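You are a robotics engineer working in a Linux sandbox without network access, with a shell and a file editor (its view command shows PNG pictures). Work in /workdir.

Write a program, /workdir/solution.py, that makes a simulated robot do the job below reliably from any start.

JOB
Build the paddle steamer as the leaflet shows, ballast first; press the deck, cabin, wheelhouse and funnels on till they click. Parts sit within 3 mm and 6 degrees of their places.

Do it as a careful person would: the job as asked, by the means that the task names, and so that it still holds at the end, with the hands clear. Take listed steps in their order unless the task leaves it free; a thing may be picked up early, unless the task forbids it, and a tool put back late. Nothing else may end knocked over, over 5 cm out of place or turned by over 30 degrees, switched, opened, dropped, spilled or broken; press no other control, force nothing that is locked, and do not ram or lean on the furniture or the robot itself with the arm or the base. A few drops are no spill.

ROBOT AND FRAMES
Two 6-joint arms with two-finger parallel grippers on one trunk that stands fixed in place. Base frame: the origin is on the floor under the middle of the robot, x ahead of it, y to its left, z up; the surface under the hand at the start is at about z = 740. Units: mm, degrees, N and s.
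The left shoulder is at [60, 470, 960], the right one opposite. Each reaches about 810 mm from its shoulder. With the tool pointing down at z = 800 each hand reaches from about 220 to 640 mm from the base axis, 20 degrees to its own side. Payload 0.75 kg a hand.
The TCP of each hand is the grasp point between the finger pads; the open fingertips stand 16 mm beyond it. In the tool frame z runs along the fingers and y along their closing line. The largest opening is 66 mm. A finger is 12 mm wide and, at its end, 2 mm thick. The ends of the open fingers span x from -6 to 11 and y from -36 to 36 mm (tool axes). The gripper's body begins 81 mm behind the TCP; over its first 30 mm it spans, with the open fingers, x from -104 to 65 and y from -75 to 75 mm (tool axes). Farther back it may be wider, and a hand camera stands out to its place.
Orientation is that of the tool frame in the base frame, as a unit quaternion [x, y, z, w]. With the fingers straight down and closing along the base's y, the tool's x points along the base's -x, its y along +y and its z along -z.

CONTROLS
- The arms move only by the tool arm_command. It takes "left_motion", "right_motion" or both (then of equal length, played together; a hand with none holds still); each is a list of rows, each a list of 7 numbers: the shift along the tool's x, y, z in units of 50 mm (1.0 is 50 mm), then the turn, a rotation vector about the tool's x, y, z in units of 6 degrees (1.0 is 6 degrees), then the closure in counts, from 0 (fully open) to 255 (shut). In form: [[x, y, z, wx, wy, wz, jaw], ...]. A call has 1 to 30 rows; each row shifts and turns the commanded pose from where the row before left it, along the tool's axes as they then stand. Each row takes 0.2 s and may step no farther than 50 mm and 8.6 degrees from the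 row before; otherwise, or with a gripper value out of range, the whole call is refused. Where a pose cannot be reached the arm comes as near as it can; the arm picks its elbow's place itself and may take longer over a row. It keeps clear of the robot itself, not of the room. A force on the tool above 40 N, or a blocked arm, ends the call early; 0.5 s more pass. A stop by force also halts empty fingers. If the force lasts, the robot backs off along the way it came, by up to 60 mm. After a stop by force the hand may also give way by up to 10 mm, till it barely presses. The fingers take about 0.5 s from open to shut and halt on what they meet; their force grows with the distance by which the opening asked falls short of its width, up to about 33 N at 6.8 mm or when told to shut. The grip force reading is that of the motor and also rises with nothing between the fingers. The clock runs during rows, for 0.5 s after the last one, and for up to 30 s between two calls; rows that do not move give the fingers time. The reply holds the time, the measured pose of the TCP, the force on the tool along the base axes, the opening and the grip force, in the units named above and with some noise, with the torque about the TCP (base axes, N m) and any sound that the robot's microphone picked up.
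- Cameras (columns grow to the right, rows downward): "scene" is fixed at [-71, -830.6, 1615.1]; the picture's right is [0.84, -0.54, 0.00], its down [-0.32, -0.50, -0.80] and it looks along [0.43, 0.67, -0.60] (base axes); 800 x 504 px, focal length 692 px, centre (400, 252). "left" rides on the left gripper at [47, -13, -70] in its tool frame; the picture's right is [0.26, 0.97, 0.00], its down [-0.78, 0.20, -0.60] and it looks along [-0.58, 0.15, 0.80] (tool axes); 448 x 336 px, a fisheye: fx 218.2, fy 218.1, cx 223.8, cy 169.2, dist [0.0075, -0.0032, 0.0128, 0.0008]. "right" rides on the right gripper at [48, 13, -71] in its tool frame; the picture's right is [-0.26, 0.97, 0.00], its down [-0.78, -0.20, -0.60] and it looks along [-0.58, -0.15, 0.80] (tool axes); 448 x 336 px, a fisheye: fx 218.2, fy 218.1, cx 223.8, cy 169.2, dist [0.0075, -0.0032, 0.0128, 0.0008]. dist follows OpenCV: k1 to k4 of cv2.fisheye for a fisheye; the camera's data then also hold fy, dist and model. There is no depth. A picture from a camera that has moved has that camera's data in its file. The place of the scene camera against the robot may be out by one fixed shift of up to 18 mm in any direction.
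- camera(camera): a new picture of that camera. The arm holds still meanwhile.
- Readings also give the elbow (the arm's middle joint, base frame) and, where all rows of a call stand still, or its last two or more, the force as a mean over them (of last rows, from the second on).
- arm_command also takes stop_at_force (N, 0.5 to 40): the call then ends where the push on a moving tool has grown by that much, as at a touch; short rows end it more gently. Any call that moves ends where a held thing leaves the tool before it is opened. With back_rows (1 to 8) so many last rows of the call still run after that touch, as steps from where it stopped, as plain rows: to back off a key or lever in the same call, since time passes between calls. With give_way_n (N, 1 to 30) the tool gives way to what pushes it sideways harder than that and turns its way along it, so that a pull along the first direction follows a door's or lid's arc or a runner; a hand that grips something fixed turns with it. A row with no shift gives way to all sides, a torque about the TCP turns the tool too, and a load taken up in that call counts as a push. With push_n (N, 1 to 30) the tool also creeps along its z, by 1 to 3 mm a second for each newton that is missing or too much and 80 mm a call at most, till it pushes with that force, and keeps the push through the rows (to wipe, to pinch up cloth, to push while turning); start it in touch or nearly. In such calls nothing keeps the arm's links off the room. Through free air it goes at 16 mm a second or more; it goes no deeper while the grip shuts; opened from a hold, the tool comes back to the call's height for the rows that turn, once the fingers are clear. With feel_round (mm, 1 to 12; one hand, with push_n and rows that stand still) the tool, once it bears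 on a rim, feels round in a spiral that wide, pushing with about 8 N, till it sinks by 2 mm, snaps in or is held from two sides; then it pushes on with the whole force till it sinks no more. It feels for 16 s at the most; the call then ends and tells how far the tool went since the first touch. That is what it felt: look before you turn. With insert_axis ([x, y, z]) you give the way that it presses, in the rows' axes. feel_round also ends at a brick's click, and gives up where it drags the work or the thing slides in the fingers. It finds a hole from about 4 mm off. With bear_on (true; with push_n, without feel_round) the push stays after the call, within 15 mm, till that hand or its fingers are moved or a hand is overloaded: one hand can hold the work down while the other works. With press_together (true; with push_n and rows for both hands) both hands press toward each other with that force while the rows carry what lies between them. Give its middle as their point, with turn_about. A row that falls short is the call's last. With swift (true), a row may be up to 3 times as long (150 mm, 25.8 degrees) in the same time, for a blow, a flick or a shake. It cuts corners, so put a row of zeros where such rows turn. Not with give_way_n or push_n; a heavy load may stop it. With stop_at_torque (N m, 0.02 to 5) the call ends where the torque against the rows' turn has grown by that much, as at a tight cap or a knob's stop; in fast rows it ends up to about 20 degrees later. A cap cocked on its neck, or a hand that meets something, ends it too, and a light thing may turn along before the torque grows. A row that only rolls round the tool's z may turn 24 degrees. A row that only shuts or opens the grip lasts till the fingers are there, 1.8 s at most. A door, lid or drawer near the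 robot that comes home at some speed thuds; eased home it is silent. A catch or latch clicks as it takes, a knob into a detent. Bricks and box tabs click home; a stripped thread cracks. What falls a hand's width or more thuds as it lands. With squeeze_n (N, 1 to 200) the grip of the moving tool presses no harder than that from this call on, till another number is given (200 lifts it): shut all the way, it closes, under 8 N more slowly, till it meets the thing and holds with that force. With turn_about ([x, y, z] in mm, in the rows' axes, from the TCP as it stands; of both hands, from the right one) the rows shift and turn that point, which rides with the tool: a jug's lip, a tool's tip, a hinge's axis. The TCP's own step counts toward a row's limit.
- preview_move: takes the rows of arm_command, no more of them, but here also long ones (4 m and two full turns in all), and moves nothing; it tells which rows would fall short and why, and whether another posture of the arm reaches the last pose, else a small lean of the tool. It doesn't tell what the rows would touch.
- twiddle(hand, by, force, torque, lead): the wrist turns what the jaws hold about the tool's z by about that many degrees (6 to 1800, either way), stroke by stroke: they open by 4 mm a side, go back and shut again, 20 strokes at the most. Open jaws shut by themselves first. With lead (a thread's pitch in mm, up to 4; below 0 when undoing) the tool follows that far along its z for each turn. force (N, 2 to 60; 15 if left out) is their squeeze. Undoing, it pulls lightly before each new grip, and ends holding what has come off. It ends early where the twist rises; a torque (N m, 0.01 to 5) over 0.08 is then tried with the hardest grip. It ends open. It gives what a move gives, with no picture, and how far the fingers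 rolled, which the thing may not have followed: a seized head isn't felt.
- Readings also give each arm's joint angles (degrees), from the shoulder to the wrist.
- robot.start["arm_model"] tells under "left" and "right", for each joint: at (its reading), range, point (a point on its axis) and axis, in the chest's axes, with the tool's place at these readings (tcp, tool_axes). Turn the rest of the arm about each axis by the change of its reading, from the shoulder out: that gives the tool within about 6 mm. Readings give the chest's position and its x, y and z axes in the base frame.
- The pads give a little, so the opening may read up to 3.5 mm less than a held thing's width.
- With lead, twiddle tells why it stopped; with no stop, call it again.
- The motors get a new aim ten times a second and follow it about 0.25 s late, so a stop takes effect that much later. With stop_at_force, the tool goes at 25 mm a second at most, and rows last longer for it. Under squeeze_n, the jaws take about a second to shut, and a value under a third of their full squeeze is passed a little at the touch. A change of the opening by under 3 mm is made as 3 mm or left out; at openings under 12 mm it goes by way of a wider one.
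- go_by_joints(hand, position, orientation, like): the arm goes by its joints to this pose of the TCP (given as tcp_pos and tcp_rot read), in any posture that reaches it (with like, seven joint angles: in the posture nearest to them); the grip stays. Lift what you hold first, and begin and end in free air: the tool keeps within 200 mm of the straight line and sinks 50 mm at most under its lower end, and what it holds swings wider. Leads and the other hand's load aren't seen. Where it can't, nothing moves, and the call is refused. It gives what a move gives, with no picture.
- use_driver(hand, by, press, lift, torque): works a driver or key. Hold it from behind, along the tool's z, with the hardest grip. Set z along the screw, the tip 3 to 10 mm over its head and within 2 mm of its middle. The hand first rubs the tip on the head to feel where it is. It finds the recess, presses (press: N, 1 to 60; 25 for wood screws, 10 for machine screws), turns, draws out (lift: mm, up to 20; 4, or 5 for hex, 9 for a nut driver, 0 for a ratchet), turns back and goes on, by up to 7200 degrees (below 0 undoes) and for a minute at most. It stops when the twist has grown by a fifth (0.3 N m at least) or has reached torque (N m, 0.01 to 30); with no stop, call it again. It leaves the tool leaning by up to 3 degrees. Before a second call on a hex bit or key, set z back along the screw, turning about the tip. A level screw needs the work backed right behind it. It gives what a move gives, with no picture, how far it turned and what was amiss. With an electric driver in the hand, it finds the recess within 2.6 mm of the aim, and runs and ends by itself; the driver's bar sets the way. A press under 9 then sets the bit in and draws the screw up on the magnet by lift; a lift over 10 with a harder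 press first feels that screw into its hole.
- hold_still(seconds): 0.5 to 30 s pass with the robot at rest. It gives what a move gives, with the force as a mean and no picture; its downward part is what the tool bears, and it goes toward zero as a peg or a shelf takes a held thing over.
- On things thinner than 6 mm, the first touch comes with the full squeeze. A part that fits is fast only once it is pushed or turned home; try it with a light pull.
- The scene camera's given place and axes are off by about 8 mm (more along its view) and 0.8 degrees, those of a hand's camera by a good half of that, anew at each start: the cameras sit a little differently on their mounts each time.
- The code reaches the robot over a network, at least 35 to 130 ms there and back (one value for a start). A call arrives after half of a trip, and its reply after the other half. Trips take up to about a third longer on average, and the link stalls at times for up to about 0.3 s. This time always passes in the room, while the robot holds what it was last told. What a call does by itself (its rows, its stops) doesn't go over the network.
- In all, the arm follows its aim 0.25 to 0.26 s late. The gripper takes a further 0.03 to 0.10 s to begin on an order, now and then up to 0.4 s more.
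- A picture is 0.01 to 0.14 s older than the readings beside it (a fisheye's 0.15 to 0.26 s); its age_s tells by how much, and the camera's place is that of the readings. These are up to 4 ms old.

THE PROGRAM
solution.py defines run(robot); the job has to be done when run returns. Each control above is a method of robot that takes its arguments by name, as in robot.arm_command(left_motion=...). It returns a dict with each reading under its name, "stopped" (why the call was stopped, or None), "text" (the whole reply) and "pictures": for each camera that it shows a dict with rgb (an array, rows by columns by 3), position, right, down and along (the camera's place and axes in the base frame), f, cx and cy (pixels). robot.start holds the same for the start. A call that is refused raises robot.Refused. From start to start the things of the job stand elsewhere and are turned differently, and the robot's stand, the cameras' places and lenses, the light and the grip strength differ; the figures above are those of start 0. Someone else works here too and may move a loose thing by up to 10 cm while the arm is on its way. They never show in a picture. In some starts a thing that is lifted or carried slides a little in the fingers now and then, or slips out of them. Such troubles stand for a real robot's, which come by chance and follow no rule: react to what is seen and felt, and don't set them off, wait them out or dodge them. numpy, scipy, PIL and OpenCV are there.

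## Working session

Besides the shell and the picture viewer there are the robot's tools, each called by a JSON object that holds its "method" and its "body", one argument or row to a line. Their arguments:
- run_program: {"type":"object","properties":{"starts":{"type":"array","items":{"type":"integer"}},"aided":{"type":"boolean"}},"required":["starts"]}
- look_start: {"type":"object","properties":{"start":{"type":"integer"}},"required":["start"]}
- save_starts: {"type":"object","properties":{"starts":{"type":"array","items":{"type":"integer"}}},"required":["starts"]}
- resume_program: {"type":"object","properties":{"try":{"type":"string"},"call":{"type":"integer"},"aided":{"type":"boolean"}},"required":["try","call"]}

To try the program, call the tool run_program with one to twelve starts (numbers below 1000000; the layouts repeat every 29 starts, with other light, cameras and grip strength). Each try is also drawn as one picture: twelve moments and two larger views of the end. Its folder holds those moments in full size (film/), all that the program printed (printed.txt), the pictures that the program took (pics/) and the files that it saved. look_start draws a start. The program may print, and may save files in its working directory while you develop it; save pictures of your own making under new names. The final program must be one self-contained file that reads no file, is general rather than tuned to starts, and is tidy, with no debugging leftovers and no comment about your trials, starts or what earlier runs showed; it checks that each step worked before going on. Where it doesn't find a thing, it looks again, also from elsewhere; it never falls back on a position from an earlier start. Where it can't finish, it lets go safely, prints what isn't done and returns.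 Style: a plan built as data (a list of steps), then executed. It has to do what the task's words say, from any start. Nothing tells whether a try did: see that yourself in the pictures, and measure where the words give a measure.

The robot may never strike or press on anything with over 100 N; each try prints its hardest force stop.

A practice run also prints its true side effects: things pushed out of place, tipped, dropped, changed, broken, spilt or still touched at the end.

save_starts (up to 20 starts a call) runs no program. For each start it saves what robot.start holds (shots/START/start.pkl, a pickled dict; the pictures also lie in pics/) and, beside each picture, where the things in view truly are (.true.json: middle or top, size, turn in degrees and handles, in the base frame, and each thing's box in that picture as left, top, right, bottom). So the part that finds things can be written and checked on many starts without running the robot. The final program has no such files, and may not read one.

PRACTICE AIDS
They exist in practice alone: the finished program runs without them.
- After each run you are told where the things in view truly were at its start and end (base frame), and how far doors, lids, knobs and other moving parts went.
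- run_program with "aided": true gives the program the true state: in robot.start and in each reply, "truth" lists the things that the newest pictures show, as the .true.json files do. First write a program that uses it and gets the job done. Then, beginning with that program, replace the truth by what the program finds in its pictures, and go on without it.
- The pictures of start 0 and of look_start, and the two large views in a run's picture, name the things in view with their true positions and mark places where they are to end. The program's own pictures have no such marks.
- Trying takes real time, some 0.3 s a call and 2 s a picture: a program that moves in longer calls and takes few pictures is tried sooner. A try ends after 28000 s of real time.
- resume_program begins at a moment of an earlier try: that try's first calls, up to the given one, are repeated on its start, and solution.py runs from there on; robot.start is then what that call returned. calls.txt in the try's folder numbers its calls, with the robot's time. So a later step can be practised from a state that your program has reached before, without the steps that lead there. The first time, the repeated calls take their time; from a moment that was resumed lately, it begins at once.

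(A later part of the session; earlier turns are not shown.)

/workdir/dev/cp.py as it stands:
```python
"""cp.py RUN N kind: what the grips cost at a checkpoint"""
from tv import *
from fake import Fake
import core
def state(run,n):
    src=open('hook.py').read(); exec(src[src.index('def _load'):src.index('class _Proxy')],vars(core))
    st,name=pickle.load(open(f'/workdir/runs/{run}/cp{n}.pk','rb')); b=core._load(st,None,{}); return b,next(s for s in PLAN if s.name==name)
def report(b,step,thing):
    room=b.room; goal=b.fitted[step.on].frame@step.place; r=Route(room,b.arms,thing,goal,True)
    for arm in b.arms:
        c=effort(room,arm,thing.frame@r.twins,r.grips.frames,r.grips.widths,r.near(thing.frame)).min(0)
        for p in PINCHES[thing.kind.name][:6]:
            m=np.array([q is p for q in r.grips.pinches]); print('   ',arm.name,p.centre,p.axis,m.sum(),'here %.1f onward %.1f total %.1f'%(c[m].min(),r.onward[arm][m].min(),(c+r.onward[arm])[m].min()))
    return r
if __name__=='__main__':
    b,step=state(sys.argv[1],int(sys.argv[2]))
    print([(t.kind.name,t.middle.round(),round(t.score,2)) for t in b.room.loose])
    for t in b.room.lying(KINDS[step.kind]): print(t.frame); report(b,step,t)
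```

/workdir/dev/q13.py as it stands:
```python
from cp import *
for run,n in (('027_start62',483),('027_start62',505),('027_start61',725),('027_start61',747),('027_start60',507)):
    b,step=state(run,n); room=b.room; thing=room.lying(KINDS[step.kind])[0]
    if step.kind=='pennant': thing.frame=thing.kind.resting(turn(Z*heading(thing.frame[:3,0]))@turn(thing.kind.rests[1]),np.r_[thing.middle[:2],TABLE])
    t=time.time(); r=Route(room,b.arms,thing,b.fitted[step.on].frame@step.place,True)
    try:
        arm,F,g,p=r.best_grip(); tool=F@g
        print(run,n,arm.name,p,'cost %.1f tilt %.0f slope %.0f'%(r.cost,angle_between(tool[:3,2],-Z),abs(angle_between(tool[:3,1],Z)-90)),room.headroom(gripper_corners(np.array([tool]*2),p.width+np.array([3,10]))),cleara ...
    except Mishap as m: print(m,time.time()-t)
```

```bash
cd /workdir && for d in runs/033_*; do echo $d $(ls $d | wc -l) $(ls $d/pics 2>/dev/null | wc -l) $(tail -1 $d/trace.txt 2>/dev/null | cut -c1-100); done; ls -la --time-style=full-iso runs/033_start90 | head -20; ps aux | head -20
```

```text
runs/033_start102 6 56 97 281s grip hull gap[3.40] width[3.50] miss[-0.9 -0.4 -1.2 0.2 -0.4 0.2] shut[1.8 0.3 -1.0 -0.1 0.2
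runs/033_start103 5 46 71 151s survey
runs/033_start106 5 46 73 151s survey
runs/033_start110 5 46 74 155s survey
runs/033_start86 5 46 74 152s survey
runs/033_start89 5 46 73 145s survey
runs/033_start90 5 46 71 144s survey
runs/033_start91 5 46 74 152s calibrated n[30] worst[5.74] offsets[2.7 -0.1 -0.5 -6.1 1.2 -0.2 0.1 -0.2 0.3 -0.5 -1.1 3.4
runs/033_start94 5 46 75 159s survey
runs/033_start95 5 46 74 154s survey
runs/033_start96 5 46 73 144s survey
runs/033_start99 5 46 72 142s survey
total 9252
drwxr-xr-x   4 agent agent    4096 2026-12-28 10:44:21.645904687 +0000 .
drwxr-xr-x 116 agent agent    4096 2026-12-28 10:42:31.505900041 +0000 ..
drwxr-xr-x   2 agent agent    4096 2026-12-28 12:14:32.554132910 +0000 .link
-rw-r--r--   1 agent agent 9323974 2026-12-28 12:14:32.430132905 +0000 log.pk
drwxr-xr-x   2 agent agent    4096 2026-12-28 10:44:14.629177313 +0000 pics
-rw-r--r--   1 agent agent       0 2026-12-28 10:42:31.153843912 +0000 printed.txt
-rw-r--r--   1 agent agent  119827 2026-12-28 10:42:30.720372082 +0000 solution.py
-rw-r--r--   1 agent agent     218 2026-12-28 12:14:32.418132904 +0000 trace.txt
USER       PID %CPU %MEM    VSZ   RSS TTY      STAT START   TIME COMMAND
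root         1  0.6  0.3  67280 14856 ?        S<Ll 00:27   4:23 /process_api --firecracker-init --addr 0.0.0.0:2024 --max-ws-buffer-size 32768 --block-local-connections --log-vsock-port 5002 --control-vsock-port 5001 --listen-vsock-port 2024 --tcp-readiness-only --auth-required
root         2  0.0  0.0      0     0 ?        S    00:27   0:00 [kthreadd]
root         3  0.0  0.0      0     0 ?        S    00:27   0:00 [pool_workqueue_release]
root         4  0.0  0.0      0     0 ?        I<   00:27   0:00 [kworker/R-rcu_gp]
root         5  0.0  0.0      0     0 ?        I<   00:27   0:00 [kworker/R-sync_wq]
root         6  0.0  0.0      0     0 ?        I<   00:27   0:00 [kworker/R-kvfree_rcu_reclaim]
root         7  0.0  0.0      0     0 ?        I<   00:27   0:00 [kworker/R-slub_flushwq]
root         8  0.0  0.0      0     0 ?        I<   00:27   0:00 [kworker/R-netns]
root        10  0.0  0.0      0     0 ?        I<   00:27   0:00 [kworker/0:0H-kblockd]
root        13  0.0  0.0      0     0 ?        I<   00:27   0:00 [kworker/R-mm_percpu_wq]
root        14  0.0  0.0      0     0 ?        S    00:27   0:01 [ksoftirqd/0]
root        15  0.0  0.0      0     0 ?        I    00:27   0:15 [rcu_preempt]
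root        16  0.0  0.0      0     0 ?        S    00:27   0:00 [rcu_exp_par_gp_kthread_worker/0]
root        17  0.0  0.0      0     0 ?        S    00:27   0:00 [rcu_exp_gp_kthread_worker]
root        18  0.0  0.0      0     0 ?        S    00:27   0:00 [migration/0]
root        19  0.0  0.0      0     0 ?        I<   00:27   0:00 [kworker/R-vmap_drain]
root        20  0.0  0.0      0     0 ?        I<   00:27   0:00 [kworker/R-vmap_drain_helpers]
root        21  0.0  0.0      0     0 ?        S    00:27   0:00 [cpuhp/0]
root        22  0.0  0.0      0     0 ?        S    00:27   0:00 [cpuhp/1]
```

```bash
cd /workdir && cat src/l_survey.py src/j_scan.py
```

```text
# ---------------------------------------------------------------- the first look round, and calibration

OFFSET_DOUBT = np.array([1.2, 0.6, 0.6, 3, 2.5, 3])
CELL = 4
TABLE_CELLS = np.stack(np.meshgrid(*(np.arange(a, b, CELL) for a, b in zip(TABLE_FROM, TABLE_TO)), TABLE + BOARD), -1)[:, :, 0]
WOOD = np.array([1.15, 1, 0.74])


def balance_white(arm, views):
    """Sets the camera's gains so that the table's wood has its usual colour."""
    wood = []
    for view in views:
        pixels = view.project(TABLE_CELLS[10:-10, 10:-50])
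        colours = sample(view.rgb, pixels[view.shows(pixels) & (sample(view.open, pixels) == 1)])
        hue, saturation, value = cv2.cvtColor(colours[None] / 255, cv2.COLOR_RGB2HSV)[0].T
        wood.append(colours[(abs(hue - 40) < 18) & (saturation > 0.12) & (value > 0.3)])
    wood = np.vstack(wood)
    arm.gains = arm.gains * WOOD / np.median(wood / wood[:, 1:2], 0)
    for view in views:
        view.develop(arm.gains)


def find_mount(arm, views):
    """Finds how the camera sits on the hand, from where the fingers show in its pictures."""
    for view in views:
        view.frame, view.fingers = arm.mount, []
    about_camera = lever(-arm.mount[:3, 3])
    found = fit(views, [(fingers(views[0].gap), pose())], pose(), about_camera @ doubt(4.5, 0.3) @ about_camera.T,
                ((30, 12), (20, 8), *FAR[2:]), limit=600)
    arm.mount = inverse(found.frame) @ arm.mount
    for view in views:
        arm.placed(view)


def paint_map(views, paint):
    """How much each cell of the table looks like the paint; near pictures count most."""
    total, weight = 0, 1e-3
    for view in views:
        pixels = view.project(TABLE_CELLS)
        clear = view.shows(pixels) * sample(view.open, pixels) * (300 / np.linalg.norm(TABLE_CELLS - view.eye, axis=-1)) ** 4
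        total, weight = total + clear * sample(view.like(paint), pixels), weight + clear
    return total / weight


def hull_spot(views):
    red = cv2.blur(paint_map(views, "red"), (110 // CELL, 110 // CELL))
    return TABLE_CELLS[np.unravel_index(red.argmax(), red.shape)] - BOARD * Z


def find_boards(views):
    teal = cv2.morphologyEx((paint_map(views, "teal") > 0.5).astype(np.uint8), cv2.MORPH_CLOSE, np.ones((3, 3)))
    boards = []
    for outline in cv2.findContours(teal, cv2.RETR_EXTERNAL, cv2.CHAIN_APPROX_SIMPLE)[0]:
        middle, (length, width), yaw = cv2.minAreaRect(outline)
        if min(length, width) * CELL > 180:
            guess = pose([*TABLE_FROM + np.array(middle) * CELL, TABLE], turn(Z * (yaw + 90 * (length > width))))
            found = fit(views, [(KINDS["board"].shape, pose())], guess, doubt([15, 15, 0.1], [0.1, 0.1, 5]), FAR[1:-1],
                        wobble=doubt(2, 0.7), limit=200)
            boards.append(Thing(KINDS["board"], found.frame))
    return boards


def find_leaflet(views):
    """Tries places for the leaflet, and takes the one with most white just within its outline and least just beyond."""
    kind = KINDS["leaflet"]
    foot = [(0, y, 10, 0, y, -20) for y in range(-200, 201, 40)]
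    sides = [(0, 198 * side, z, 0, 225 * side, z) for side in (1, -1) for z in (10, 40, 70)]
    probes = apply(spin(Y * 27), np.reshape(foot + sides, (-1, 3)))
    probes[:, 0] += np.minimum(probes[:, 2], 0)
    probes[:, 2] = np.maximum(probes[:, 2], 0)
    frames = np.array([pose([x, y, TABLE], turn(Z * yaw)) for x in range(560, 840, 10) for y in range(-300, 301, 20)
                       for yaw in range(-12, 13, 4)])
    points, total, weight = apply(frames, probes), 0, 0.1
    for view in views:
        pixels = view.project(points)
        clear = view.shows(pixels) * sample(view.open, pixels) * (300 / np.linalg.norm(points - view.eye, axis=-1)) ** 2
        total, weight = total + clear * sample(view.like("white"), pixels), weight + clear
    white = total / weight
    guess = frames[(white[:, ::2] * (1 - white[:, 1::2])).sum(1).argmax()]
    return Thing(kind, fit(views, [(kind.shape, pose())], guess, doubt([10, 15, 0.1], [0.1, 1, 3]), FAR[1:-1],
                           wobble=doubt(2, 0.7), limit=200).frame)


def sighting(view, landmark, starts, prior, schedule):
    """What one picture tells of a landmark: its pose against the camera, and a weight for the errors of that."""
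    solids = [(landmark.kind.shape, pose())]
    found = max((fit([view], solids, start, prior, schedule, limit=300) for start in starts), key=lambda f: f.quality)
    found = fit([view], solids, found.frame, doubt(15, 5), NEAR, limit=900)
    if found.quality < 0.38 or found.length < (450 if landmark.kind.name == "hull" else 120):
        return []
    arm = lever(found.frame[:3, 3] - view.eye)
    spread = np.linalg.inv(found.evidence + 1e-4 * np.eye(6)) + doubt(0.5, [0.7, 0.7, 0.2]) + arm @ doubt(0.4, 0.1) @ arm.T
    return [(view, landmark, inverse(view.frame) @ found.frame, np.linalg.cholesky(np.linalg.inv(spread)).T)]


def calibrate(arms, sightings):
    """Finds the joints' offsets and the landmarks' places that make the sightings agree; returns the worst miss."""
    views, seen, relatives, weights = zip(*sightings)
    landmarks, reads = list(dict.fromkeys(seen)), np.array([view.read for view in views])
    which, owners = [landmarks.index(landmark) for landmark in seen], [arms.index(view.arm) for view in views]

    def unpack(values):
        frames = [nudged(landmark.frame, np.array([x, y, 0, 0, 0, yaw]) * 30)
                  for landmark, (x, y, yaw) in zip(landmarks, values[12:].reshape(-1, 3))]
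        return values[:12].reshape(2, 6) * OFFSET_DOUBT, np.array(frames)

    def misses(values):
        offsets, frames = unpack(values)
        cameras = np.array([arm.pose_at(reads + offset) @ arm.mount for arm, offset in zip(arms, offsets)])
        errors = difference(cameras[owners, np.arange(len(views))] @ relatives, frames[which])
        return np.r_[np.einsum("nij,nj->ni", weights, errors).ravel(), values]

    values = np.zeros(12 + 3 * len(landmarks))
    for loss in ("soft_l1", "cauchy"):
        values = least_squares(misses, values, loss=loss, f_scale=2, max_nfev=30).x
    worst, (offsets, frames) = abs(misses(values)).max(), unpack(values)
    for arm, offset in zip(arms, offsets):
        arm.offsets = offset
    for landmark, frame in zip(landmarks, frames):
        landmark.frame = frame
    trace("calibrated", "", n=len(views), worst=worst, offsets=offsets.ravel())  # DEV
    return worst


def look(room, arm, point, distance, earlier=(), dip=0):
    """Takes a picture of a point, from a side unlike those of the earlier pictures."""
    tool = viewpoint(room, arm, point, distance, [view.fingers[0][1] for view in earlier if view.arm is arm], dip)
    if tool is None:
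        raise Mishap(f"the {arm.name} camera cannot look there")
    arm.set_opening(WIDEST, at_once=False)
    travel(room, arm, tool, dip + 5)
    return arm.snap()


def table_spots(arm):
    """Points on an arm's half of the table whose surroundings together cover it."""
    return [np.array([x, y * arm.side, TABLE]) for x, y in ((330, 200), (310, 450), (520, 450), (700, 450), (720, 260), (560, 210))]


def sight_hull(room, arms, hull, views):
    """Close looks at the hull. The arms take turns, so that the sightings disagree if it is moved meanwhile."""
    sightings = []
    for arm, count in ((arms[1], 2), (arms[0], 4), (arms[1], 2)):
        arm.offsets = np.zeros(6)
        for _ in range(count):
            view = look(room, arm, hull.middle, 170, views, dip=30)
            views.append(view)
            starts = guesses(view, hull.kind, view.project(hull_spot([view])), 90, TABLE)
            for found in sighting(view, hull, starts, doubt(15, 5), FAR):
                sightings.append(found)
                seen = view.frame @ found[2]
                hull.frame = hull.kind.resting(turn(Z * heading(seen[:, 0])), np.r_[hull.kind.middle(seen)[:2], TABLE])
        park(room, arm)
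    return sightings


def survey(room, arms):
    """Looks over the whole table with each camera, calibrates the arms, and finds what stands there."""
    views = []
    for arm, other in (arms, arms[::-1]):
        park(room, other)
        for spot in table_spots(arm):
            views.append(look(room, arm, spot, 235, views))
        balance_white(arm, views[-6:])
        find_mount(arm, views[-6:])
    hull = Thing(KINDS["hull"], pose(hull_spot(views)))
    for tolerance in (14, 14, np.inf):
        sightings = sight_hull(room, arms, hull, views)
        if len(sightings) >= 3 and calibrate(arms, sightings) < tolerance:
            break
    else:
        raise Mishap("the hull was not found")
    room.boards = find_boards([view.arm.placed(view) for view in views])
    calibrate(arms, [found for view in views for landmark in [*room.boards, hull]
                     for found in sighting(view, landmark, [landmark.frame], doubt(4, 1.5), MEDIUM)])
    room.leaflet, room.loose = [find_leaflet([view.arm.placed(view) for view in views])], [hull]
    scan(room, views, patience=20)
    trace("survey", "", views, [(t.kind.name, t.frame, t.score) for t in room.boards + room.leaflet + room.loose])  # DEV
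# ---------------------------------------------------------------- keeping track of the loose parts

SEARCH_ORDER = ("hull", "deck", "cabin", "wheelhouse", "wheel", "lifebuoy", "funnel", "barrel", "mast", "pennant",
                "funnel top", "ballast")
GOOD = 1.2          # a score that leaves no doubt


def cover(view, kind, frame, others):
    """How well the colours bear out a part at a pose (-1 to 1), and the share of it that the picture can show."""
    corners = view.project(apply(frame, kind.shape.corners))
    step = max(0.8, np.ptp(corners, axis=0).max() / 45)
    grid = np.stack(np.meshgrid(*(np.arange(a - 4 * step, b + 5 * step, step) for a, b in zip(corners.min(0), corners.max(0)))), -1)
    pixels = grid.reshape(-1, 2)
    rays = view.rays(pixels)
    depth, paints, _ = cast(view.eye, rays, [(kind.shape, frame)])
    other_depth, other_paints, _ = cast(view.eye, rays, others)
    clear, inside = view.shows(pixels) & (sample(view.open, pixels) > 0.5), np.isfinite(depth)
    shown = inside & clear & (depth < other_depth)
    filled = binary_fill_holes(inside.reshape(grid.shape[:2])).astype(np.uint8)
    ring = (cv2.dilate(filled, np.ones((9, 9))) > filled).ravel() & clear & (other_paints != kind.paint)
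    telling = shown & (paints != "mirror")
    own = view.likeness(pixels[telling], paints[telling]) @ (other_paints[telling] != kind.paint) / (telling.sum() + 1)
    spill = 0.25 if kind.paint == "tan" else sample(view.like(kind.paint), pixels[ring]).sum() / (ring.sum() + 1)
    return own - spill, shown.sum() / (inside.sum() + 1)


def about_middle(kind, frame, covariance):
    """The covariance of a part's pose, from that of a frame at its middle."""
    arm = lever(frame[:3, 3] - kind.middle(frame))
    return arm @ covariance @ arm.T


def weigh(room, views, kind, guess, covariance, schedule=MEDIUM, but=None):
    """Fits a part to the pictures, and scores it by its edges and its colours."""
    others = [thing.solid for thing in room.things if thing is not but and thing.score > thing.kind.least]
    found = fit(views, [(kind.shape, pose())], guess, about_middle(kind, guess, covariance), schedule, others,
                WOBBLE if len(views) > 1 else None, 160 * max(1, kind.shape.radius / 30))
    covers, shares = np.array([cover(view, kind, found.frame, others) for view in views]).T
    score = found.quality + covers @ shares / (shares.sum() + 1e-6) - 0.3 * max(0, 1.3 - shares.sum())
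    return Thing(kind, found.frame, found.covariance, score)


def best_views(views, point, radius):
    """The pictures, three at the most, that show the surroundings of a point best."""
    around = point + 0.6 * radius * np.array([X, Y, -X, -Y, 0 * X])
    worth = [(view.shows(view.project(around)) * sample(view.open, view.project(around))).mean()
             / np.linalg.norm(point - view.eye) for view in views]
    return [views[number] for number in np.argsort(worth)[::-1][:3] if worth[number] > 1 / 650]


def patches(room, view, kind):
    """The patches of a kind's paint, of about its size, that nothing known explains: promise, middle pixel and radius."""
    mask, gap, speck = (view.like(kind.paint) * view.open > 0.5).astype(np.uint8), 5, 2
    if kind.paint == "tan":         # the table has the same colour, but lacks the sharp shading
        mask, gap, speck = cv2.erode(mask, np.ones((5, 5))) * (view.crispness() > 0.4), 25, 11
    for thing in room.things:
        if thing.score > thing.kind.least and (thing.kind.paint != "tan" or kind.paint in ("tan", "brown")):
            drawn = silhouette(thing.kind, thing.frame, lambda points: view.project(points).clip(-999, 999), mask.shape)
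            mask *= cv2.dilate(drawn, np.ones((7, 7))) == 0
    mask = cv2.morphologyEx(cv2.morphologyEx(mask, cv2.MORPH_CLOSE, np.ones((gap, gap))), cv2.MORPH_OPEN, np.ones((speck, speck)))
    found, slack = [], 1.25 if kind.name == "mast" else 1       # a standing mast is slight from above, and shows from afar
    for outline in cv2.findContours(mask, cv2.RETR_EXTERNAL, cv2.CHAIN_APPROX_NONE)[0]:
        middle, radius = cv2.minEnclosingCircle(outline)
        spot = view.on_level(middle, TABLE + 20)
        scale = np.linalg.norm(spot - view.eye) / view.focal[0]
        share = cv2.contourArea(cv2.convexHull(outline)) * scale ** 2 / kind.bulk
        if (0.2 / slack ** 3 < share < 4 and scale < 1.6 * slack and angle_between(view.eye - spot, Z) < 55 * slack
                and (spot[:2] > TABLE_FROM).all() and (spot[:2] < TABLE_TO).all()):
            crisp = np.percentile(sample(view.crispness(), outline[:, 0]), 30)
            found.append((crisp * min(share, 0.8, 1.2 / share) / scale, np.array(middle), radius * scale))
    return found


def footings(room, view, kind, pixel, rest):
    """The heights, and leans over a board's edge, at which a part seen at that pixel may lie."""
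    height = kind.middle(kind.resting(turn(rest), 0 * Z))[2]
    found = [(TABLE, None)] * bool(room.ground(view.on_level(pixel, TABLE + height), -15) == TABLE)
    for thing in room.platforms:
        spot = view.on_level(pixel, thing.level + height)
        beyond = thing.beyond(spot)
        if beyond.max() < 10 and room.ground(spot, -8) < thing.level + 3:
            found.append((thing.level, None))
        if thing in room.boards and -10 < beyond.max() < kind.shape.radius + 8:
            found.append((TABLE, turn(np.cross(Z, thing.outward[beyond.argmax()]) * np.degrees(BOARD / 1.3 / kind.shape.radius))))
        if thing in room.boards and beyond.max() < 0 and kind.name == "lifebuoy":
            found.append((thing.level + STAND, None))
    return found


def explain(room, views, view, kind, pixel, span):
    """The likeliest way for a part of that kind to lie where one of the pictures has that pixel."""
    views = list({view: 0, **dict.fromkeys(best_views(views, view.on_level(pixel, TABLE + 20), kind.shape.radius))})[:3]
    found = []
    for rest in kind.rests:
        for ground, lean in footings(room, view, kind, pixel, rest):
            covariance = doubt([5, 5, 0.8], [0.7, 0.7, 15]) if lean is None else doubt([5, 5, 3], [8, 8, 15])
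            for guess in guesses(view, kind, pixel, span, ground, rest, np.eye(3) if lean is None else lean):
                found.append(weigh(room, views, kind, guess, covariance))
                found[-1].score -= kind.odd * (rest != kind.rests[0]) + 0.07 * (rest == INVERTED) + 0.04 * (lean is not None)
    return sorted(found, key=lambda thing: -thing.score)[:1]


def scan(room, views, patience=8):
    """Looks through the pictures for the parts that are still to be fitted and not well known yet."""
    for kind in (KINDS[name] for name in SEARCH_ORDER):
        tried = []
        while sum(thing.score > GOOD for thing in room.lying(kind)) < room.wanted(kind) and len(tried) < patience:
            options = [(promise, view, pixel, radius) for view in views for promise, pixel, radius in patches(room, view, kind)
                       if not any(view is other and np.linalg.norm(pixel - place) < 6 for other, place in tried)]
            if not options:
                break
            _, view, pixel, radius = max(options, key=lambda option: option[0])
            tried.append((view, pixel))
            for thing in explain(room, views, view, kind, pixel, max(radius, kind.shape.radius) * 0.7):
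                room.add(thing)


def review(room, views, target=None):
    """Brings the boards and the loose parts up to date with new pictures; the target is worked out afresh."""
    if not views:
        room.loose = [thing for thing in room.loose if thing is not target]
        return
    for board in room.boards:
        found = fit(views, [(board.kind.shape, pose())], board.frame, doubt([6, 6, 0.01], [0.001, 0.001, 1.5]), FAR[1:],
                    [thing.solid for thing in room.things], WOBBLE, 200)
        trace("board", "", q=found.quality, length=found.length, moved=difference(found.frame, board.frame))  # DEV
        if found.quality > 0.55 and found.length > 200:
            board.frame = found.frame
    for thing in [thing for thing in room.loose if thing is not target] + [target] * (target in room.loose):
        kind, others = thing.kind, [other.solid for other in room.things if other is not thing]
        near = [view for view in views if np.linalg.norm(thing.middle - view.eye) < 200 + kind.shape.radius
                and cover(view, kind, thing.frame, others)[1] > 0.7]
        if thing is target or (near and thing in room.loose):
            room.loose.remove(thing)
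            near = near or views
            found = [weigh(room, near, kind, thing.frame, doubt([4, 4, 1], [1.5, 1.5, 5]))]
            if thing is target or found[0].score < kind.least:
                found[0].score -= 0.05
                found += explain(room, near, near[-1], kind, near[-1].project(thing.middle), 0.5 * kind.shape.radius + 5)
            best = max(found, key=lambda thing: thing.score)
            if kind.name == "ballast":      # no picture tells on which side it lies, so what is known of that is kept
                best.frame = min(best.frame, best.frame @ QUARTER_ROLL, key=lambda frame: -abs(frame[:3, 2] @ thing.frame[:3, 2]))
            room.add(best)
    scan(room, views)
```

```bash
cd /workdir && cat src/d_view.py src/e_fit.py src/f_search.py | head -400; cat dev/q11.py | head -30; cat dev/core.py; ls runs/033_start102/pics | head -8; cat runs/033_start102/pics/004_left.json 2>/dev/null | head -30
```

```text
# ---------------------------------------------------------------- pictures and edge fitting


# The ranges of hue, saturation and value in which each paint shows.
PAINTS = {
    "red": ((-25, 15), (0.25, 2), (0.08, 2)),
    "flag": ((-25, 27), (0.27, 2), (0.08, 2)),
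    "orange": ((14, 35), (0.52, 2), (0.3, 2)),
    "brown": ((13, 52), (0.36, 2), (0.1, 0.5)),
    "tan": ((27, 54), (0.12, 0.85), (0.15, 2)),
    "yellow": ((42.5, 75), (0.6, 2), (0.15, 2)),
    "glare": ((43.5, 75), (0.35, 2), (0.58, 2)),
    "green": ((80, 163), (0.22, 2), (0.12, 2)),
    "teal": ((164, 195), (0.25, 2), (0.1, 2)),
    "blue": ((194, 232), (0.34, 2), (0.12, 2)),
    "pane": (None, (-1, 0.6), (0.2, 2)),
    "hoop": (None, (-1, 2), (-1, 0.33)),
    "glass": ((140, 225), (0.12, 2), (0.08, 2)),
    "white": (None, (-1, 0.25), (0.3, 2)),
    "steel": (None, (-1, 0.2), (0.2, 2)),
    "sky": ((203, 262), (-1, 0.38), (0.2, 2)),
    "black": (None, (-1, 2), (-1, 0.2)),
    "slate": (None, (-1, 0.4), (-1, 0.47)),
    "finger": (None, (-1, 2), (-1, 0.3)),
}
SHEEN = {"yellow": "glare", "steel": "sky", "black": "slate", "brown": "orange"}     # how a paint can look in the light


def gloss(paints, normals):
    """Steel and black show their own colour only where they face up; elsewhere they mirror what they stand on."""
    return np.where(np.isin(paints, ("steel", "black")) & (normals[:, 2] < 0.7), "mirror", paints)


def camera_pose(picture):
    axes = np.array([picture["right"], picture["down"], picture["along"]]).T
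    return pose(picture["position"], Rotation.from_matrix(axes).as_matrix())


class View:
    """One picture with its lens, and the camera's pose in the room (x right, y down, z along)."""

    def __init__(self, picture, gains=1):
        self.raw = picture["rgb"]
        self.develop(gains)
        self.fingers = []
        self.focal = np.array([picture["f"], picture.get("fy", picture["f"])])
        self.centre = np.array([picture["cx"], picture["cy"]])
        self.fisheye = picture.get("dist")
        self.frame = np.eye(4)
        self.size = np.array(self.rgb.shape[1::-1])
        self.open = np.ones(self.rgb.shape[:2], np.float32)     # where no finger is in the way

    def develop(self, gains):
        """Corrects the colours, and the exposure so that the table's wood is always equally bright."""
        rgb = np.ascontiguousarray(self.raw * gains, np.float32)
        hue, saturation, value = cv2.split(cv2.cvtColor(cv2.GaussianBlur(rgb, (3, 3), 0.7) / 255, cv2.COLOR_RGB2HSV))
        wood = value[(abs(hue - 40) < 10) & (abs(saturation - 0.35) < 0.2) & (value > 0.25)]
        exposure = 0.68 / float(np.median(wood)) if len(wood) > 5000 else 1
        self.rgb, self.hsv, self.maps = rgb * exposure, (hue, saturation, value * exposure), {}

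    @property
    def eye(self):
        return self.frame[:3, 3]

    def place(self, frame, shape, tool):
        """Sets the camera's pose, and the shape and pose of the fingers before it."""
        self.frame, self.fingers = frame, [(shape, tool)]
        share = np.linspace(0, 1, 6)[:, None, None, None]
        borders = shape.quads + (np.roll(shape.quads, -1, 1) - shape.quads) * share
        self.open = self.shows(np.indices(self.size).T, 1).astype(np.float32, order="C")
        self.open[-36:] = 0
        for border in self.project(apply(tool, borders.transpose(1, 2, 0, 3).reshape(len(shape.quads), -1, 3))):
            cv2.fillPoly(self.open, [np.round(border).astype(np.int32)], 0)
        self.open = cv2.erode(self.open, np.ones((3, 3)))

    def like(self, paint):
        """For each pixel, how well it matches the paint (0 to 1)."""
        if paint == "buoy" and paint not in self.maps:
            near = cv2.dilate(self.like("orange"), np.ones((21, 21)))
            both = np.maximum(self.like("orange"), self.like("white") * near)
            self.maps[paint] = cv2.morphologyEx(both, cv2.MORPH_CLOSE, np.ones((4, 4)))
        if paint not in self.maps:
            hues, *ranges = PAINTS[paint]
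            inside = [np.minimum(c - low, high - c) / 0.1 for c, (low, high) in zip(self.hsv[1:], ranges)]
            if hues:
                inside.append(((hues[1] - hues[0]) / 2 - abs((self.hsv[0] - sum(hues) / 2 + 180) % 360 - 180)) / 6)
            self.maps[paint] = np.clip(0.5 + np.min(inside, 0), self.like(SHEEN[paint]) if paint in SHEEN else 0, 1)
        return self.maps[paint]

    def crispness(self):
        """For each pixel, how sharp a change of colour runs through it (0 to 1)."""
        if "crisp" not in self.maps:
            self.maps["crisp"] = np.linalg.norm(grain(np.log(self.rgb + 25), 0.07), axis=2)
        return self.maps["crisp"]

    def likeness(self, pixels, paints):
        """How well each row of pixels matches its own paint."""
        result = np.zeros(pixels.shape[:-1])
        for paint in set(paints) - {"", "mirror"}:
            result[paints == paint] = sample(self.like(paint), pixels[paints == paint])
        return result

    def _stretch(self, angle):
        return 1 + np.polyval([*self.fisheye[::-1], 0], angle * angle)

    def project(self, points):
        local = (points - self.eye) @ self.frame[:3, :3]
        if self.fisheye is None:
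            scale = 1 / np.maximum(local[..., 2], 1e-3)
        else:
            off_axis = np.hypot(local[..., 0], local[..., 1]) + 1e-9
            angle = np.arctan2(off_axis, local[..., 2])
            scale = angle * self._stretch(np.minimum(angle, 1.3)) / off_axis
        return local[..., :2] * scale[..., None] * self.focal + self.centre

    def rays(self, pixels):
        plane = (np.asarray(pixels, float) - self.centre) / self.focal
        if self.fisheye is None:
            local = unit(np.concatenate([plane, np.ones_like(plane[..., :1])], -1))
        else:
            bent = np.linalg.norm(plane, axis=-1, keepdims=True) + 1e-9
            angle = bent
            for _ in range(5):
                angle = bent / self._stretch(angle)
            local = np.concatenate([plane / bent * np.sin(angle), np.cos(angle)], -1)
        return local @ self.frame[:3, :3].T

    def on_level(self, pixels, height):
        """Where the pixels' rays come down to that height."""
        rays = self.rays(pixels)
        return self.eye + rays * ((height - self.eye[2]) / np.minimum(rays[..., 2:], -1e-3))

    def shows(self, pixels, margin=3):
        inside = ((pixels >= margin) & (pixels <= self.size - 1 - margin)).all(-1)
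        if self.fisheye is not None:
            inside &= np.linalg.norm(pixels - self.centre, axis=-1) < self.size[0] / 2 + 8 - margin
        return inside


def sample(image, pixels):
    """The image's values at the pixels, interpolated."""
    flat = pixels.reshape(-1, 2).astype(np.float32)
    count = len(flat)
    grid = np.resize(flat if count else np.zeros((1, 2), np.float32), (count // 256 + 1, 256, 2))
    values = cv2.remap(image, grid, None, cv2.INTER_LINEAR, borderMode=cv2.BORDER_REPLICATE)
    return values.reshape(-1, *image.shape[2:])[:count].reshape(*pixels.shape[:-1], *image.shape[2:])


def cast(eye, rays, solids):
    """Where unit rays first meet one of the solids, given as (shape, frame): distance, paint and normal."""
    distance, paints, normals = np.full(len(rays), np.inf), np.full(len(rays), "", "U6"), np.zeros((len(rays), 3))
    for shape, frame in solids:
        origin, local = apply(inverse(frame), eye), rays @ frame[:3, :3]
        reach = np.maximum(local @ (shape.middle - origin), 0)
        index = np.flatnonzero(np.linalg.norm(origin + local * reach[:, None] - shape.middle, axis=1) < shape.radius)
        if not len(index):
            continue
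        depth = ((shape.quads[:, 0] - origin) * shape.normals).sum(1)
        front = np.flatnonzero(depth < 0)
        quads = shape.quads[front] - origin
        walls = np.cross(quads, np.roll(quads, -1, 1)).astype(np.float32)
        near = local[index].astype(np.float32)
        inside = near @ walls[:, 0].T <= 0
        for side in (1, 2, 3):
            inside &= near @ walls[:, side].T <= 0
        ray, face = np.nonzero(inside)
        ray, face = index[ray], front[face]
        hit = depth[face] / np.minimum((local[ray] * shape.normals[face]).sum(1), -1e-9)
        np.minimum.at(distance, ray, hit)
        first = hit == distance[ray]
        paints[ray[first]] = shape.colours[face[first]]
        normals[ray[first]] = shape.normals[face[first]] @ frame[:3, :3].T
    return distance, gloss(paints, normals), normals


class Edges:
    """Points on the visible edges of a shape, and the steps in the picture that may belong to them."""

    def __init__(self, view, shape, frame, others=(), limit=500):
        self.view = view
        rays = unit(shape.points - apply(inverse(frame), view.eye))
        facing = -np.einsum("nij,nj->ni", shape.normals[shape.sides], rays)
        usable = np.where(shape.sharp, facing.max(1) > 0.06, (facing > 0).sum(1) == 1)
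        index = np.flatnonzero(usable & view.shows(view.project(apply(frame, shape.points))))
        stride = max(1.0, len(index) / limit)
        index = index[(np.arange(int(len(index) / stride)) * stride).astype(int)]
        face = shape.sides[index, facing[index].argmax(1)]
        steps = shape.steps[index] * stride
        across = unit(np.cross(steps, rays[index]))
        across *= np.sign((across * (shape.points[index] - shape.quads[face].mean(1))).sum(1, keepdims=True))

        points = apply(frame, shape.points[index])
        beside = points + 0.2 * across @ frame[:3, :3].T - view.eye
        distance, behind, normals = cast(view.eye, unit(beside), [(shape, frame), *others, *view.fingers])
        beyond = distance - np.linalg.norm(beside, axis=1)
        own_normals = shape.normals[face] @ frame[:3, :3].T
        paints = gloss(shape.colours[face], own_normals)
        same = behind == paints
        flush = same & (beyond < 1) & ((normals * own_normals).sum(1) > 0.95)
        keep = (beyond > -1) & ~flush
        brighter = own_normals[:, 2] - normals[:, 2]
        self.index, self.points = index[keep], shape.points[index[keep]]
        self.paints, self.behind, self.same = paints[keep], behind[keep], same[keep]
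        self.brighter = np.where(same & (abs(brighter) > 0.5), np.sign(brighter), 0)[keep]

        points = points[keep]
        self.pixels = view.project(points)
        slope = (view.project(points[:, None] + 0.1 * np.eye(3)) - self.pixels[:, None]) / 0.1
        along = np.einsum("ni,nij->nj", steps[keep] @ frame[:3, :3].T, slope)
        normals = unit(along[:, ::-1] * [1, -1])
        pull = np.einsum("nij,nj->ni", slope, normals)
        sign = np.sign(((across[keep] @ frame[:3, :3].T) * pull).sum(1, keepdims=True))
        self.normals, self.pull = normals * sign, pull * sign      # outward; pixels per mm along them
        self.lengths = np.minimum(np.linalg.norm(along, axis=1), 6)

        # Edges that run close together blur into one, and tell less.
        a, b = cKDTree(self.pixels).query_pairs(5, output_type="ndarray").T
        apart = abs(((self.pixels[a] - self.pixels[b]) * (self.normals[a] + self.normals[b]) / 2).sum(1))
        facing = (self.normals[a] * self.normals[b]).sum(1)
        apart = np.where(facing < -0.9, abs(((self.pixels[a] - self.pixels[b]) * self.normals[a]).sum(1)), apart)
        rivals = (facing < -0.9) | ((facing > 0.9) & (apart > 0.5))
        room = np.full(len(points), 5.0)
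        np.minimum.at(room, np.r_[a[rivals], b[rivals]], np.tile(apart[rivals], 2))
        self.clarity = np.clip((room - 2) / 3, 0.12, 1)

    def search(self, reach, keep=4):
        """Finds the best steps along each normal: their offsets in pixels and their strengths (0 to 1)."""
        offsets = np.arange(-reach - 1.5, reach + 1.6, 0.5)
        line = self.pixels[:, None] + offsets[:, None] * self.normals[:, None]
        aside = (self.normals[:, ::-1] * [1, -1])[:, None]
        colour = sum(sample(self.view.rgb, line + k * aside) for k in (-1.2, 0, 1.2)) / 3
        change = colour[:, 3:] + colour[:, 2:-1] - colour[:, 1:-2] - colour[:, :-3]
        level = 40 + (colour[:, 3:] + colour[:, :-3]).mean(2) / 2
        steep = np.linalg.norm(change, axis=2)
        before, here, after = steep[:, :-2], steep[:, 1:-1], steep[:, 2:]
        contrast = np.where((here >= before) & (here > after), here / level[:, 1:-1], 0)
        place = offsets[2:-3] + 0.25 + 0.25 * np.clip((after - before) / (2 * here - before - after + 1e-6), -1, 1)

        spots = self.pixels[:, None] + place[..., None] * self.normals[:, None]
        inner = self.view.likeness(spots - 1.7 * self.normals[:, None], self.paints)
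        outer = self.view.likeness(spots + 1.7 * self.normals[:, None], np.where(self.behind == "mirror", "", self.paints))
        fitting = (0.1 + 0.9 * inner) * np.where(self.same[:, None], 0.2 + 0.8 * outer, 1 - 0.75 * outer)
        fitting[self.paints == "mirror"] = 0.6
        fitting[self.brighter[:, None] * change[:, 1:-1].sum(2) > 0] *= 0.1
        strengths = fitting * contrast ** 2 / (contrast ** 2 + 0.2 ** 2)
        best = np.argsort(-strengths, axis=1)[:, :keep]
        self.offsets, self.strengths = np.take_along_axis(place, best, 1), np.take_along_axis(strengths, best, 1)
        return self

    def match(self, motion, spread):
        """Shares each point, moved by so many pixels, out among its steps: the mean miss and its weight."""
        misses = self.offsets - motion[:, None]
        fits = self.strengths / (1 + (misses / spread) ** 2 / 3) ** 3
        total = fits.sum(1)
        return (fits * misses).sum(1) / (total + 1e-9), total * self.strengths.max(1) ** 0.5 / (total + 0.2)
# Schedules of (search reach, expected miss), both in pixels.
NEAR = ((4, 1.5), (3, 0.8))
MEDIUM = ((10, 4), (6, 2), *NEAR)
FAR = ((26, 10), (18, 7), (14, 5), *MEDIUM)


def doubt(shift, tilt, axes=None):
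    """Covariance of a pose: deviations in mm and degrees, one for all three axes or one each."""
    scale = np.kron(np.eye(2), np.eye(3) if axes is None else axes) * np.r_[np.ones(3) * shift, np.ones(3) * tilt]
    return scale @ scale.T


def lever(offset):
    """Turns a small change of pose about one point into the same change about a point at that offset."""
    result = np.eye(6)
    result[:3, 3:] = np.radians(np.cross(np.eye(3), offset)).T
    return result


@dataclass
class Fit:
    frame: np.ndarray
    covariance: np.ndarray
    evidence: np.ndarray    # what the pictures alone tell, as an information matrix
    quality: float          # the share of the expected edges that the pictures bear out
    length: float           # of the expected edges, in pixels


def fit(views, solids, guess, prior, schedule, others=(), wobble=None, limit=500, start=None):
    """Moves a rigid group of (shape, place) pairs till its edges lie on those in the pictures.

    prior is the covariance of the guess; wobble that of each camera's own pose, if it is uncertain.
    """
    frame = guess if start is None else start
    offsets = np.zeros((len(views), 6))
    belief = np.linalg.inv(prior)
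    for reach, spread in schedule:
        found = []
        for view, offset in zip(views, offsets):
            seen = nudged(frame, offset)
            placed = [(shape, seen @ place) for shape, place in solids]
            found.append([])
            for solid in placed:
                edges = Edges(view, *solid, [*others, *(other for other in placed if other is not solid)], limit)
                if len(edges.points):
                    arms = apply(solid[1], edges.points) - seen[:3, 3]
                    found[-1].append((edges.search(reach), np.c_[edges.pull, np.radians(np.cross(arms, edges.pull))]))
        change, before = np.zeros(6), offsets.copy()
        for _ in range(4):
            evidence, pull, support, length, terms = np.zeros((6, 6)), np.zeros(6), 0, 1e-6, []
            for view, groups, offset, old in zip(views, found, offsets, before):
                normal, right = np.zeros((6, 6)), np.zeros(6)
                for edges, slopes in groups:
                    misses, weights = edges.match(slopes @ (change + offset - old), spread)
                    support += edges.lengths @ np.where(edges.same, 0.25 * weights, weights)
                    length += edges.lengths @ np.where(edges.same, 0.08, 1)
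                    weights = weights * edges.lengths * edges.clarity / (8 * spread ** 2)
                    normal += slopes.T @ (slopes * weights[:, None])
                    right += slopes.T @ (weights * misses)
                arm = lever(frame[:3, 3] - view.eye)
                slack = np.zeros((6, 6)) if wobble is None else arm @ wobble @ arm.T
                damp = np.linalg.inv(np.eye(6) + normal @ slack)
                terms.append((slack, damp @ (right + normal @ offset), damp @ normal))
                evidence, pull = evidence + terms[-1][2], pull + terms[-1][1]
            step = np.linalg.solve(evidence + belief, pull - belief @ (difference(frame, guess) + change))
            change += step
            offsets = np.array([slack @ (right - normal @ step) for slack, right, normal in terms])
        frame = nudged(frame, change)
    return Fit(frame, np.linalg.inv(evidence + belief), evidence, support / length, length)
# ---------------------------------------------------------------- finding things in pictures


def silhouette(kind, frame, project, size):
    """A picture of the part's lofts, each in its own grey."""
    image = np.zeros(size, np.uint8)
    for number, loft in enumerate(kind.lofts):
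        corners = np.round(project(apply(frame, loft.rings.reshape(-1, 3))) * 16).astype(np.int32)
        cv2.fillConvexPoly(image, cv2.convexHull(corners), 200 if number else 100, cv2.LINE_8, 4)
    return image


def grain(image, softness):
    """The strength and direction of an image's edges, in two channels that ignore which side is brighter."""
    image = np.atleast_3d(cv2.GaussianBlur(image.astype(np.float32), (0, 0), 0.7))
    across, down = (np.atleast_3d(cv2.Sobel(image, -1, *order)) / 8 for order in ((1, 0), (0, 1)))
    power = (across ** 2 + down ** 2).mean(2, keepdims=True)
    return np.dstack([(across ** 2 - down ** 2).mean(2), (2 * across * down).mean(2)]) / (power + softness ** 2)


def guesses(view, kind, pixel, span, ground, rest=UPRIGHT, lean=np.eye(3), count=2):
    """The poses, lying on the ground within the span of where the pixel looks, that best explain the picture there."""
    height = kind.middle(kind.resting(lean @ turn(rest), ground * Z))[2]
    level = view.on_level(pixel, height)
    spot, cell = np.r_[level[:2], ground], kind.shape.radius / (26 if kind.shape.radius > 45 else 15)
    slant = np.linalg.norm(level - view.eye) / max(view.eye[2] - height, 1)
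    half, slack = int(kind.shape.radius * min(slant, 2.2) * 1.15 / cell) + 3, int(span / cell) + 1
    steps = np.arange(-half - slack, half + slack + 1) * cell
    pixels = view.project(level + steps[None, :, None] * X + steps[:, None, None] * Y)
    open_ = view.shows(pixels) * sample(view.open, pixels)
    paint = (sample(view.like(kind.paint), pixels) - 0.5) * open_
    lines = grain(np.log(sample(view.rgb, pixels) + 30), 0.03) * cv2.erode(open_, np.ones((5, 5)))[..., None]
    scene = np.dstack([paint, cv2.GaussianBlur(lines, (0, 0), 1)]).astype(np.float32)

    def project(points):
        rays = points - view.eye
        flat = view.eye + rays * ((height - view.eye[2]) / np.minimum(rays[:, 2:], -1))
        return np.clip((flat - level)[:, :2] / cell + half, -1000, 1000)

    up, found = turn(rest)[2], []
    arc = 360 / np.sum(up @ kind.twins()[:, :3, :3] @ up > 0.999)     # after which it looks the same again
    for yaw in np.arange(0, arc, 5 if kind.shape.radius > 100 else 15):
        frame = kind.resting(lean @ turn(Z * yaw) @ turn(rest), spot)
        drawn = painted = silhouette(kind, frame, project, (2 * half + 1,) * 2)
        if kind.paint == "steel":       # only its top shows the metal; the sides mirror the table
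            painted = silhouette(kind, pose(Z * (2 * height - ground), np.diag([1, 1, 0])) @ frame, project, drawn.shape)
        inside, edges = (painted > 0).astype(np.float32), grain(drawn, 8)
        ring = cv2.dilate(inside, np.ones((5, 5))) - inside
        region = inside / (inside.sum() + 1) - ring / (ring.sum() + 1)
        template = np.dstack([region * (0.4 if kind.paint == "tan" else 1), edges / ((edges ** 2).sum() + 1)])
        _, score, _, place = cv2.minMaxLoc(cv2.matchTemplate(scene, template.astype(np.float32), cv2.TM_CCORR))
        found.append((score, yaw, shifted(frame, np.r_[np.subtract(place, slack), 0] * cell)))
    best = []
    for _, yaw, frame in sorted(found, key=lambda entry: -entry[0]):
        if all(abs((yaw - other + arc / 2) % arc - arc / 2) > 25 for other, _ in best):
            best.append((yaw, frame))
    return [frame for _, frame in best[:count]]
from tv import *
import glob
A=pickle.load(open('/workdir/allt.pkl','rb'))
for p in sorted(glob.glob('/workdir/runs/02[3-7]_start*')):
    run=os.path.basename(p); s=int(run.split('start')[1])
    if not os.path.exists(p+'/log.pk'): continue
    tr=[t for t in A[s%29] if 'mast' in t['name']]
    for e in entries(run):
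        if e[0]=='trace' and e[2]=='survey':
            m=[Thing(KINDS[k],f,score=sc) for k,f,sc in e[5] if k=='mast']
            print(run,[(t.middle.round().tolist(),round(t.score,2)) for t in m],[(t['centre'],t['tilt']) for t in tr]); break
import glob as _g
for _f in sorted(_g.glob('/workdir/src/[a-z]_*.py')):
    exec(compile(open(_f).read(),_f,'exec'),globals())
import pickle, json, time, sys, os
np.set_printoptions(suppress=True,precision=2,linewidth=200)
def sheet(ims,cols,out='/workdir/v/m.png'):
    ims=list(ims)
    while len(ims)%cols: ims.append(ims[0]*0)
    cv2.imwrite(out,np.vstack([np.hstack(ims[i:i+cols]) for i in range(0,len(ims),cols)])[...,::-1])
def plot(series,title='',w=500,h=380,line=False):
    """series: list of (x,y,colour)"""
    im=np.full((h,w,3),255,'u1'); xs=np.concatenate([np.ravel(s[0]) for s in series]); ys=np.concatenate([np.ravel(s[1]) for s in series])
    x0,x1,y0,y1=xs.min(),xs.max()+1e-9,ys.min(),ys.max()+1e-9; f=lambda x,y:(int(45+(x-x0)/(x1-x0)*(w-55)),int(h-25-(y-y0)/(y1-y0)*(h-45)))
    for t in np.linspace(0,1,5):
        a=f(x0+t*(x1-x0),y0); b=f(x0,y0+t*(y1-y0)); cv2.line(im,a,(a[0],20),(225,)*3); cv2.line(im,b,(w-10,b[1]),(225,)*3)
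        cv2.putText(im,f'{x0+t*(x1-x0):.3g}',(a[0]-18,h-8),0,.4,0); cv2.putText(im,f'{y0+t*(y1-y0):.2f}',(1,b[1]+4),0,.4,0)
    for x,y,c in series:
        P=[f(a,b) for a,b in zip(np.ravel(x),np.ravel(y))]
        for p in P: cv2.circle(im,p,2,c,-1)
        if line: cv2.polylines(im,[np.array(P)],False,c)
    cv2.putText(im,title,(50,14),0,.5,0); return im
000_left.json
000_left.png
000_right.json
000_right.png
000_scene.json
000_scene.png
006_left.json
006_left.png
```

```bash
cd /workdir/dev && export OMP_NUM_THREADS=1 OPENBLAS_NUM_THREADS=1 && python - <<'E'
s=open('replay.py').read()
s=s.replace("""            e=next(s.C,None)
            if e is None or e[2]!=name: print('diverged',name,e and e[1:3]); raise End
""","""            if s.i>=len(s.C): raise End
            if name=='camera':
                while s.C[s.i][2]!='camera':
                    s.i+=1
                    if s.i>=len(s.C): raise End
            if name!='camera' and s.C[s.i][2]=='camera': e=next(c for c in s.C[s.i::-1] if c[2]!='camera')
            else: e=s.C[s.i]; s.i+=1
""").replace("s.C=calls();","s.C=list(calls()); s.i=0;")
open('replay.py','w').write(s)
E
time python replay.py 033_start102; cat >> q13.py <<'E'
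import resource; print(resource.getrusage(0).ru_maxrss//1024,'MB')
E
python q13.py | tail -1
```

```text
loaded 99
1 go_by_joints 108 MB; now 106
6 go_by_joints 122 MB; now 116
12 go_by_joints 134 MB; now 126
21 go_by_joints 153 MB; now 146
32 go_by_joints 165 MB; now 157
41 go_by_joints 187 MB; now 187
47 go_by_joints 202 MB; now 197
57 go_by_joints 213 MB; now 207
70 go_by_joints 229 MB; now 224
78 go_by_joints 241 MB; now 237
84 go_by_joints 253 MB; now 248
94 go_by_joints 264 MB; now 260
264 MB; now 253
663 MB
real	0m6.946s
user	0m6.536s
sys	0m0.198s
```

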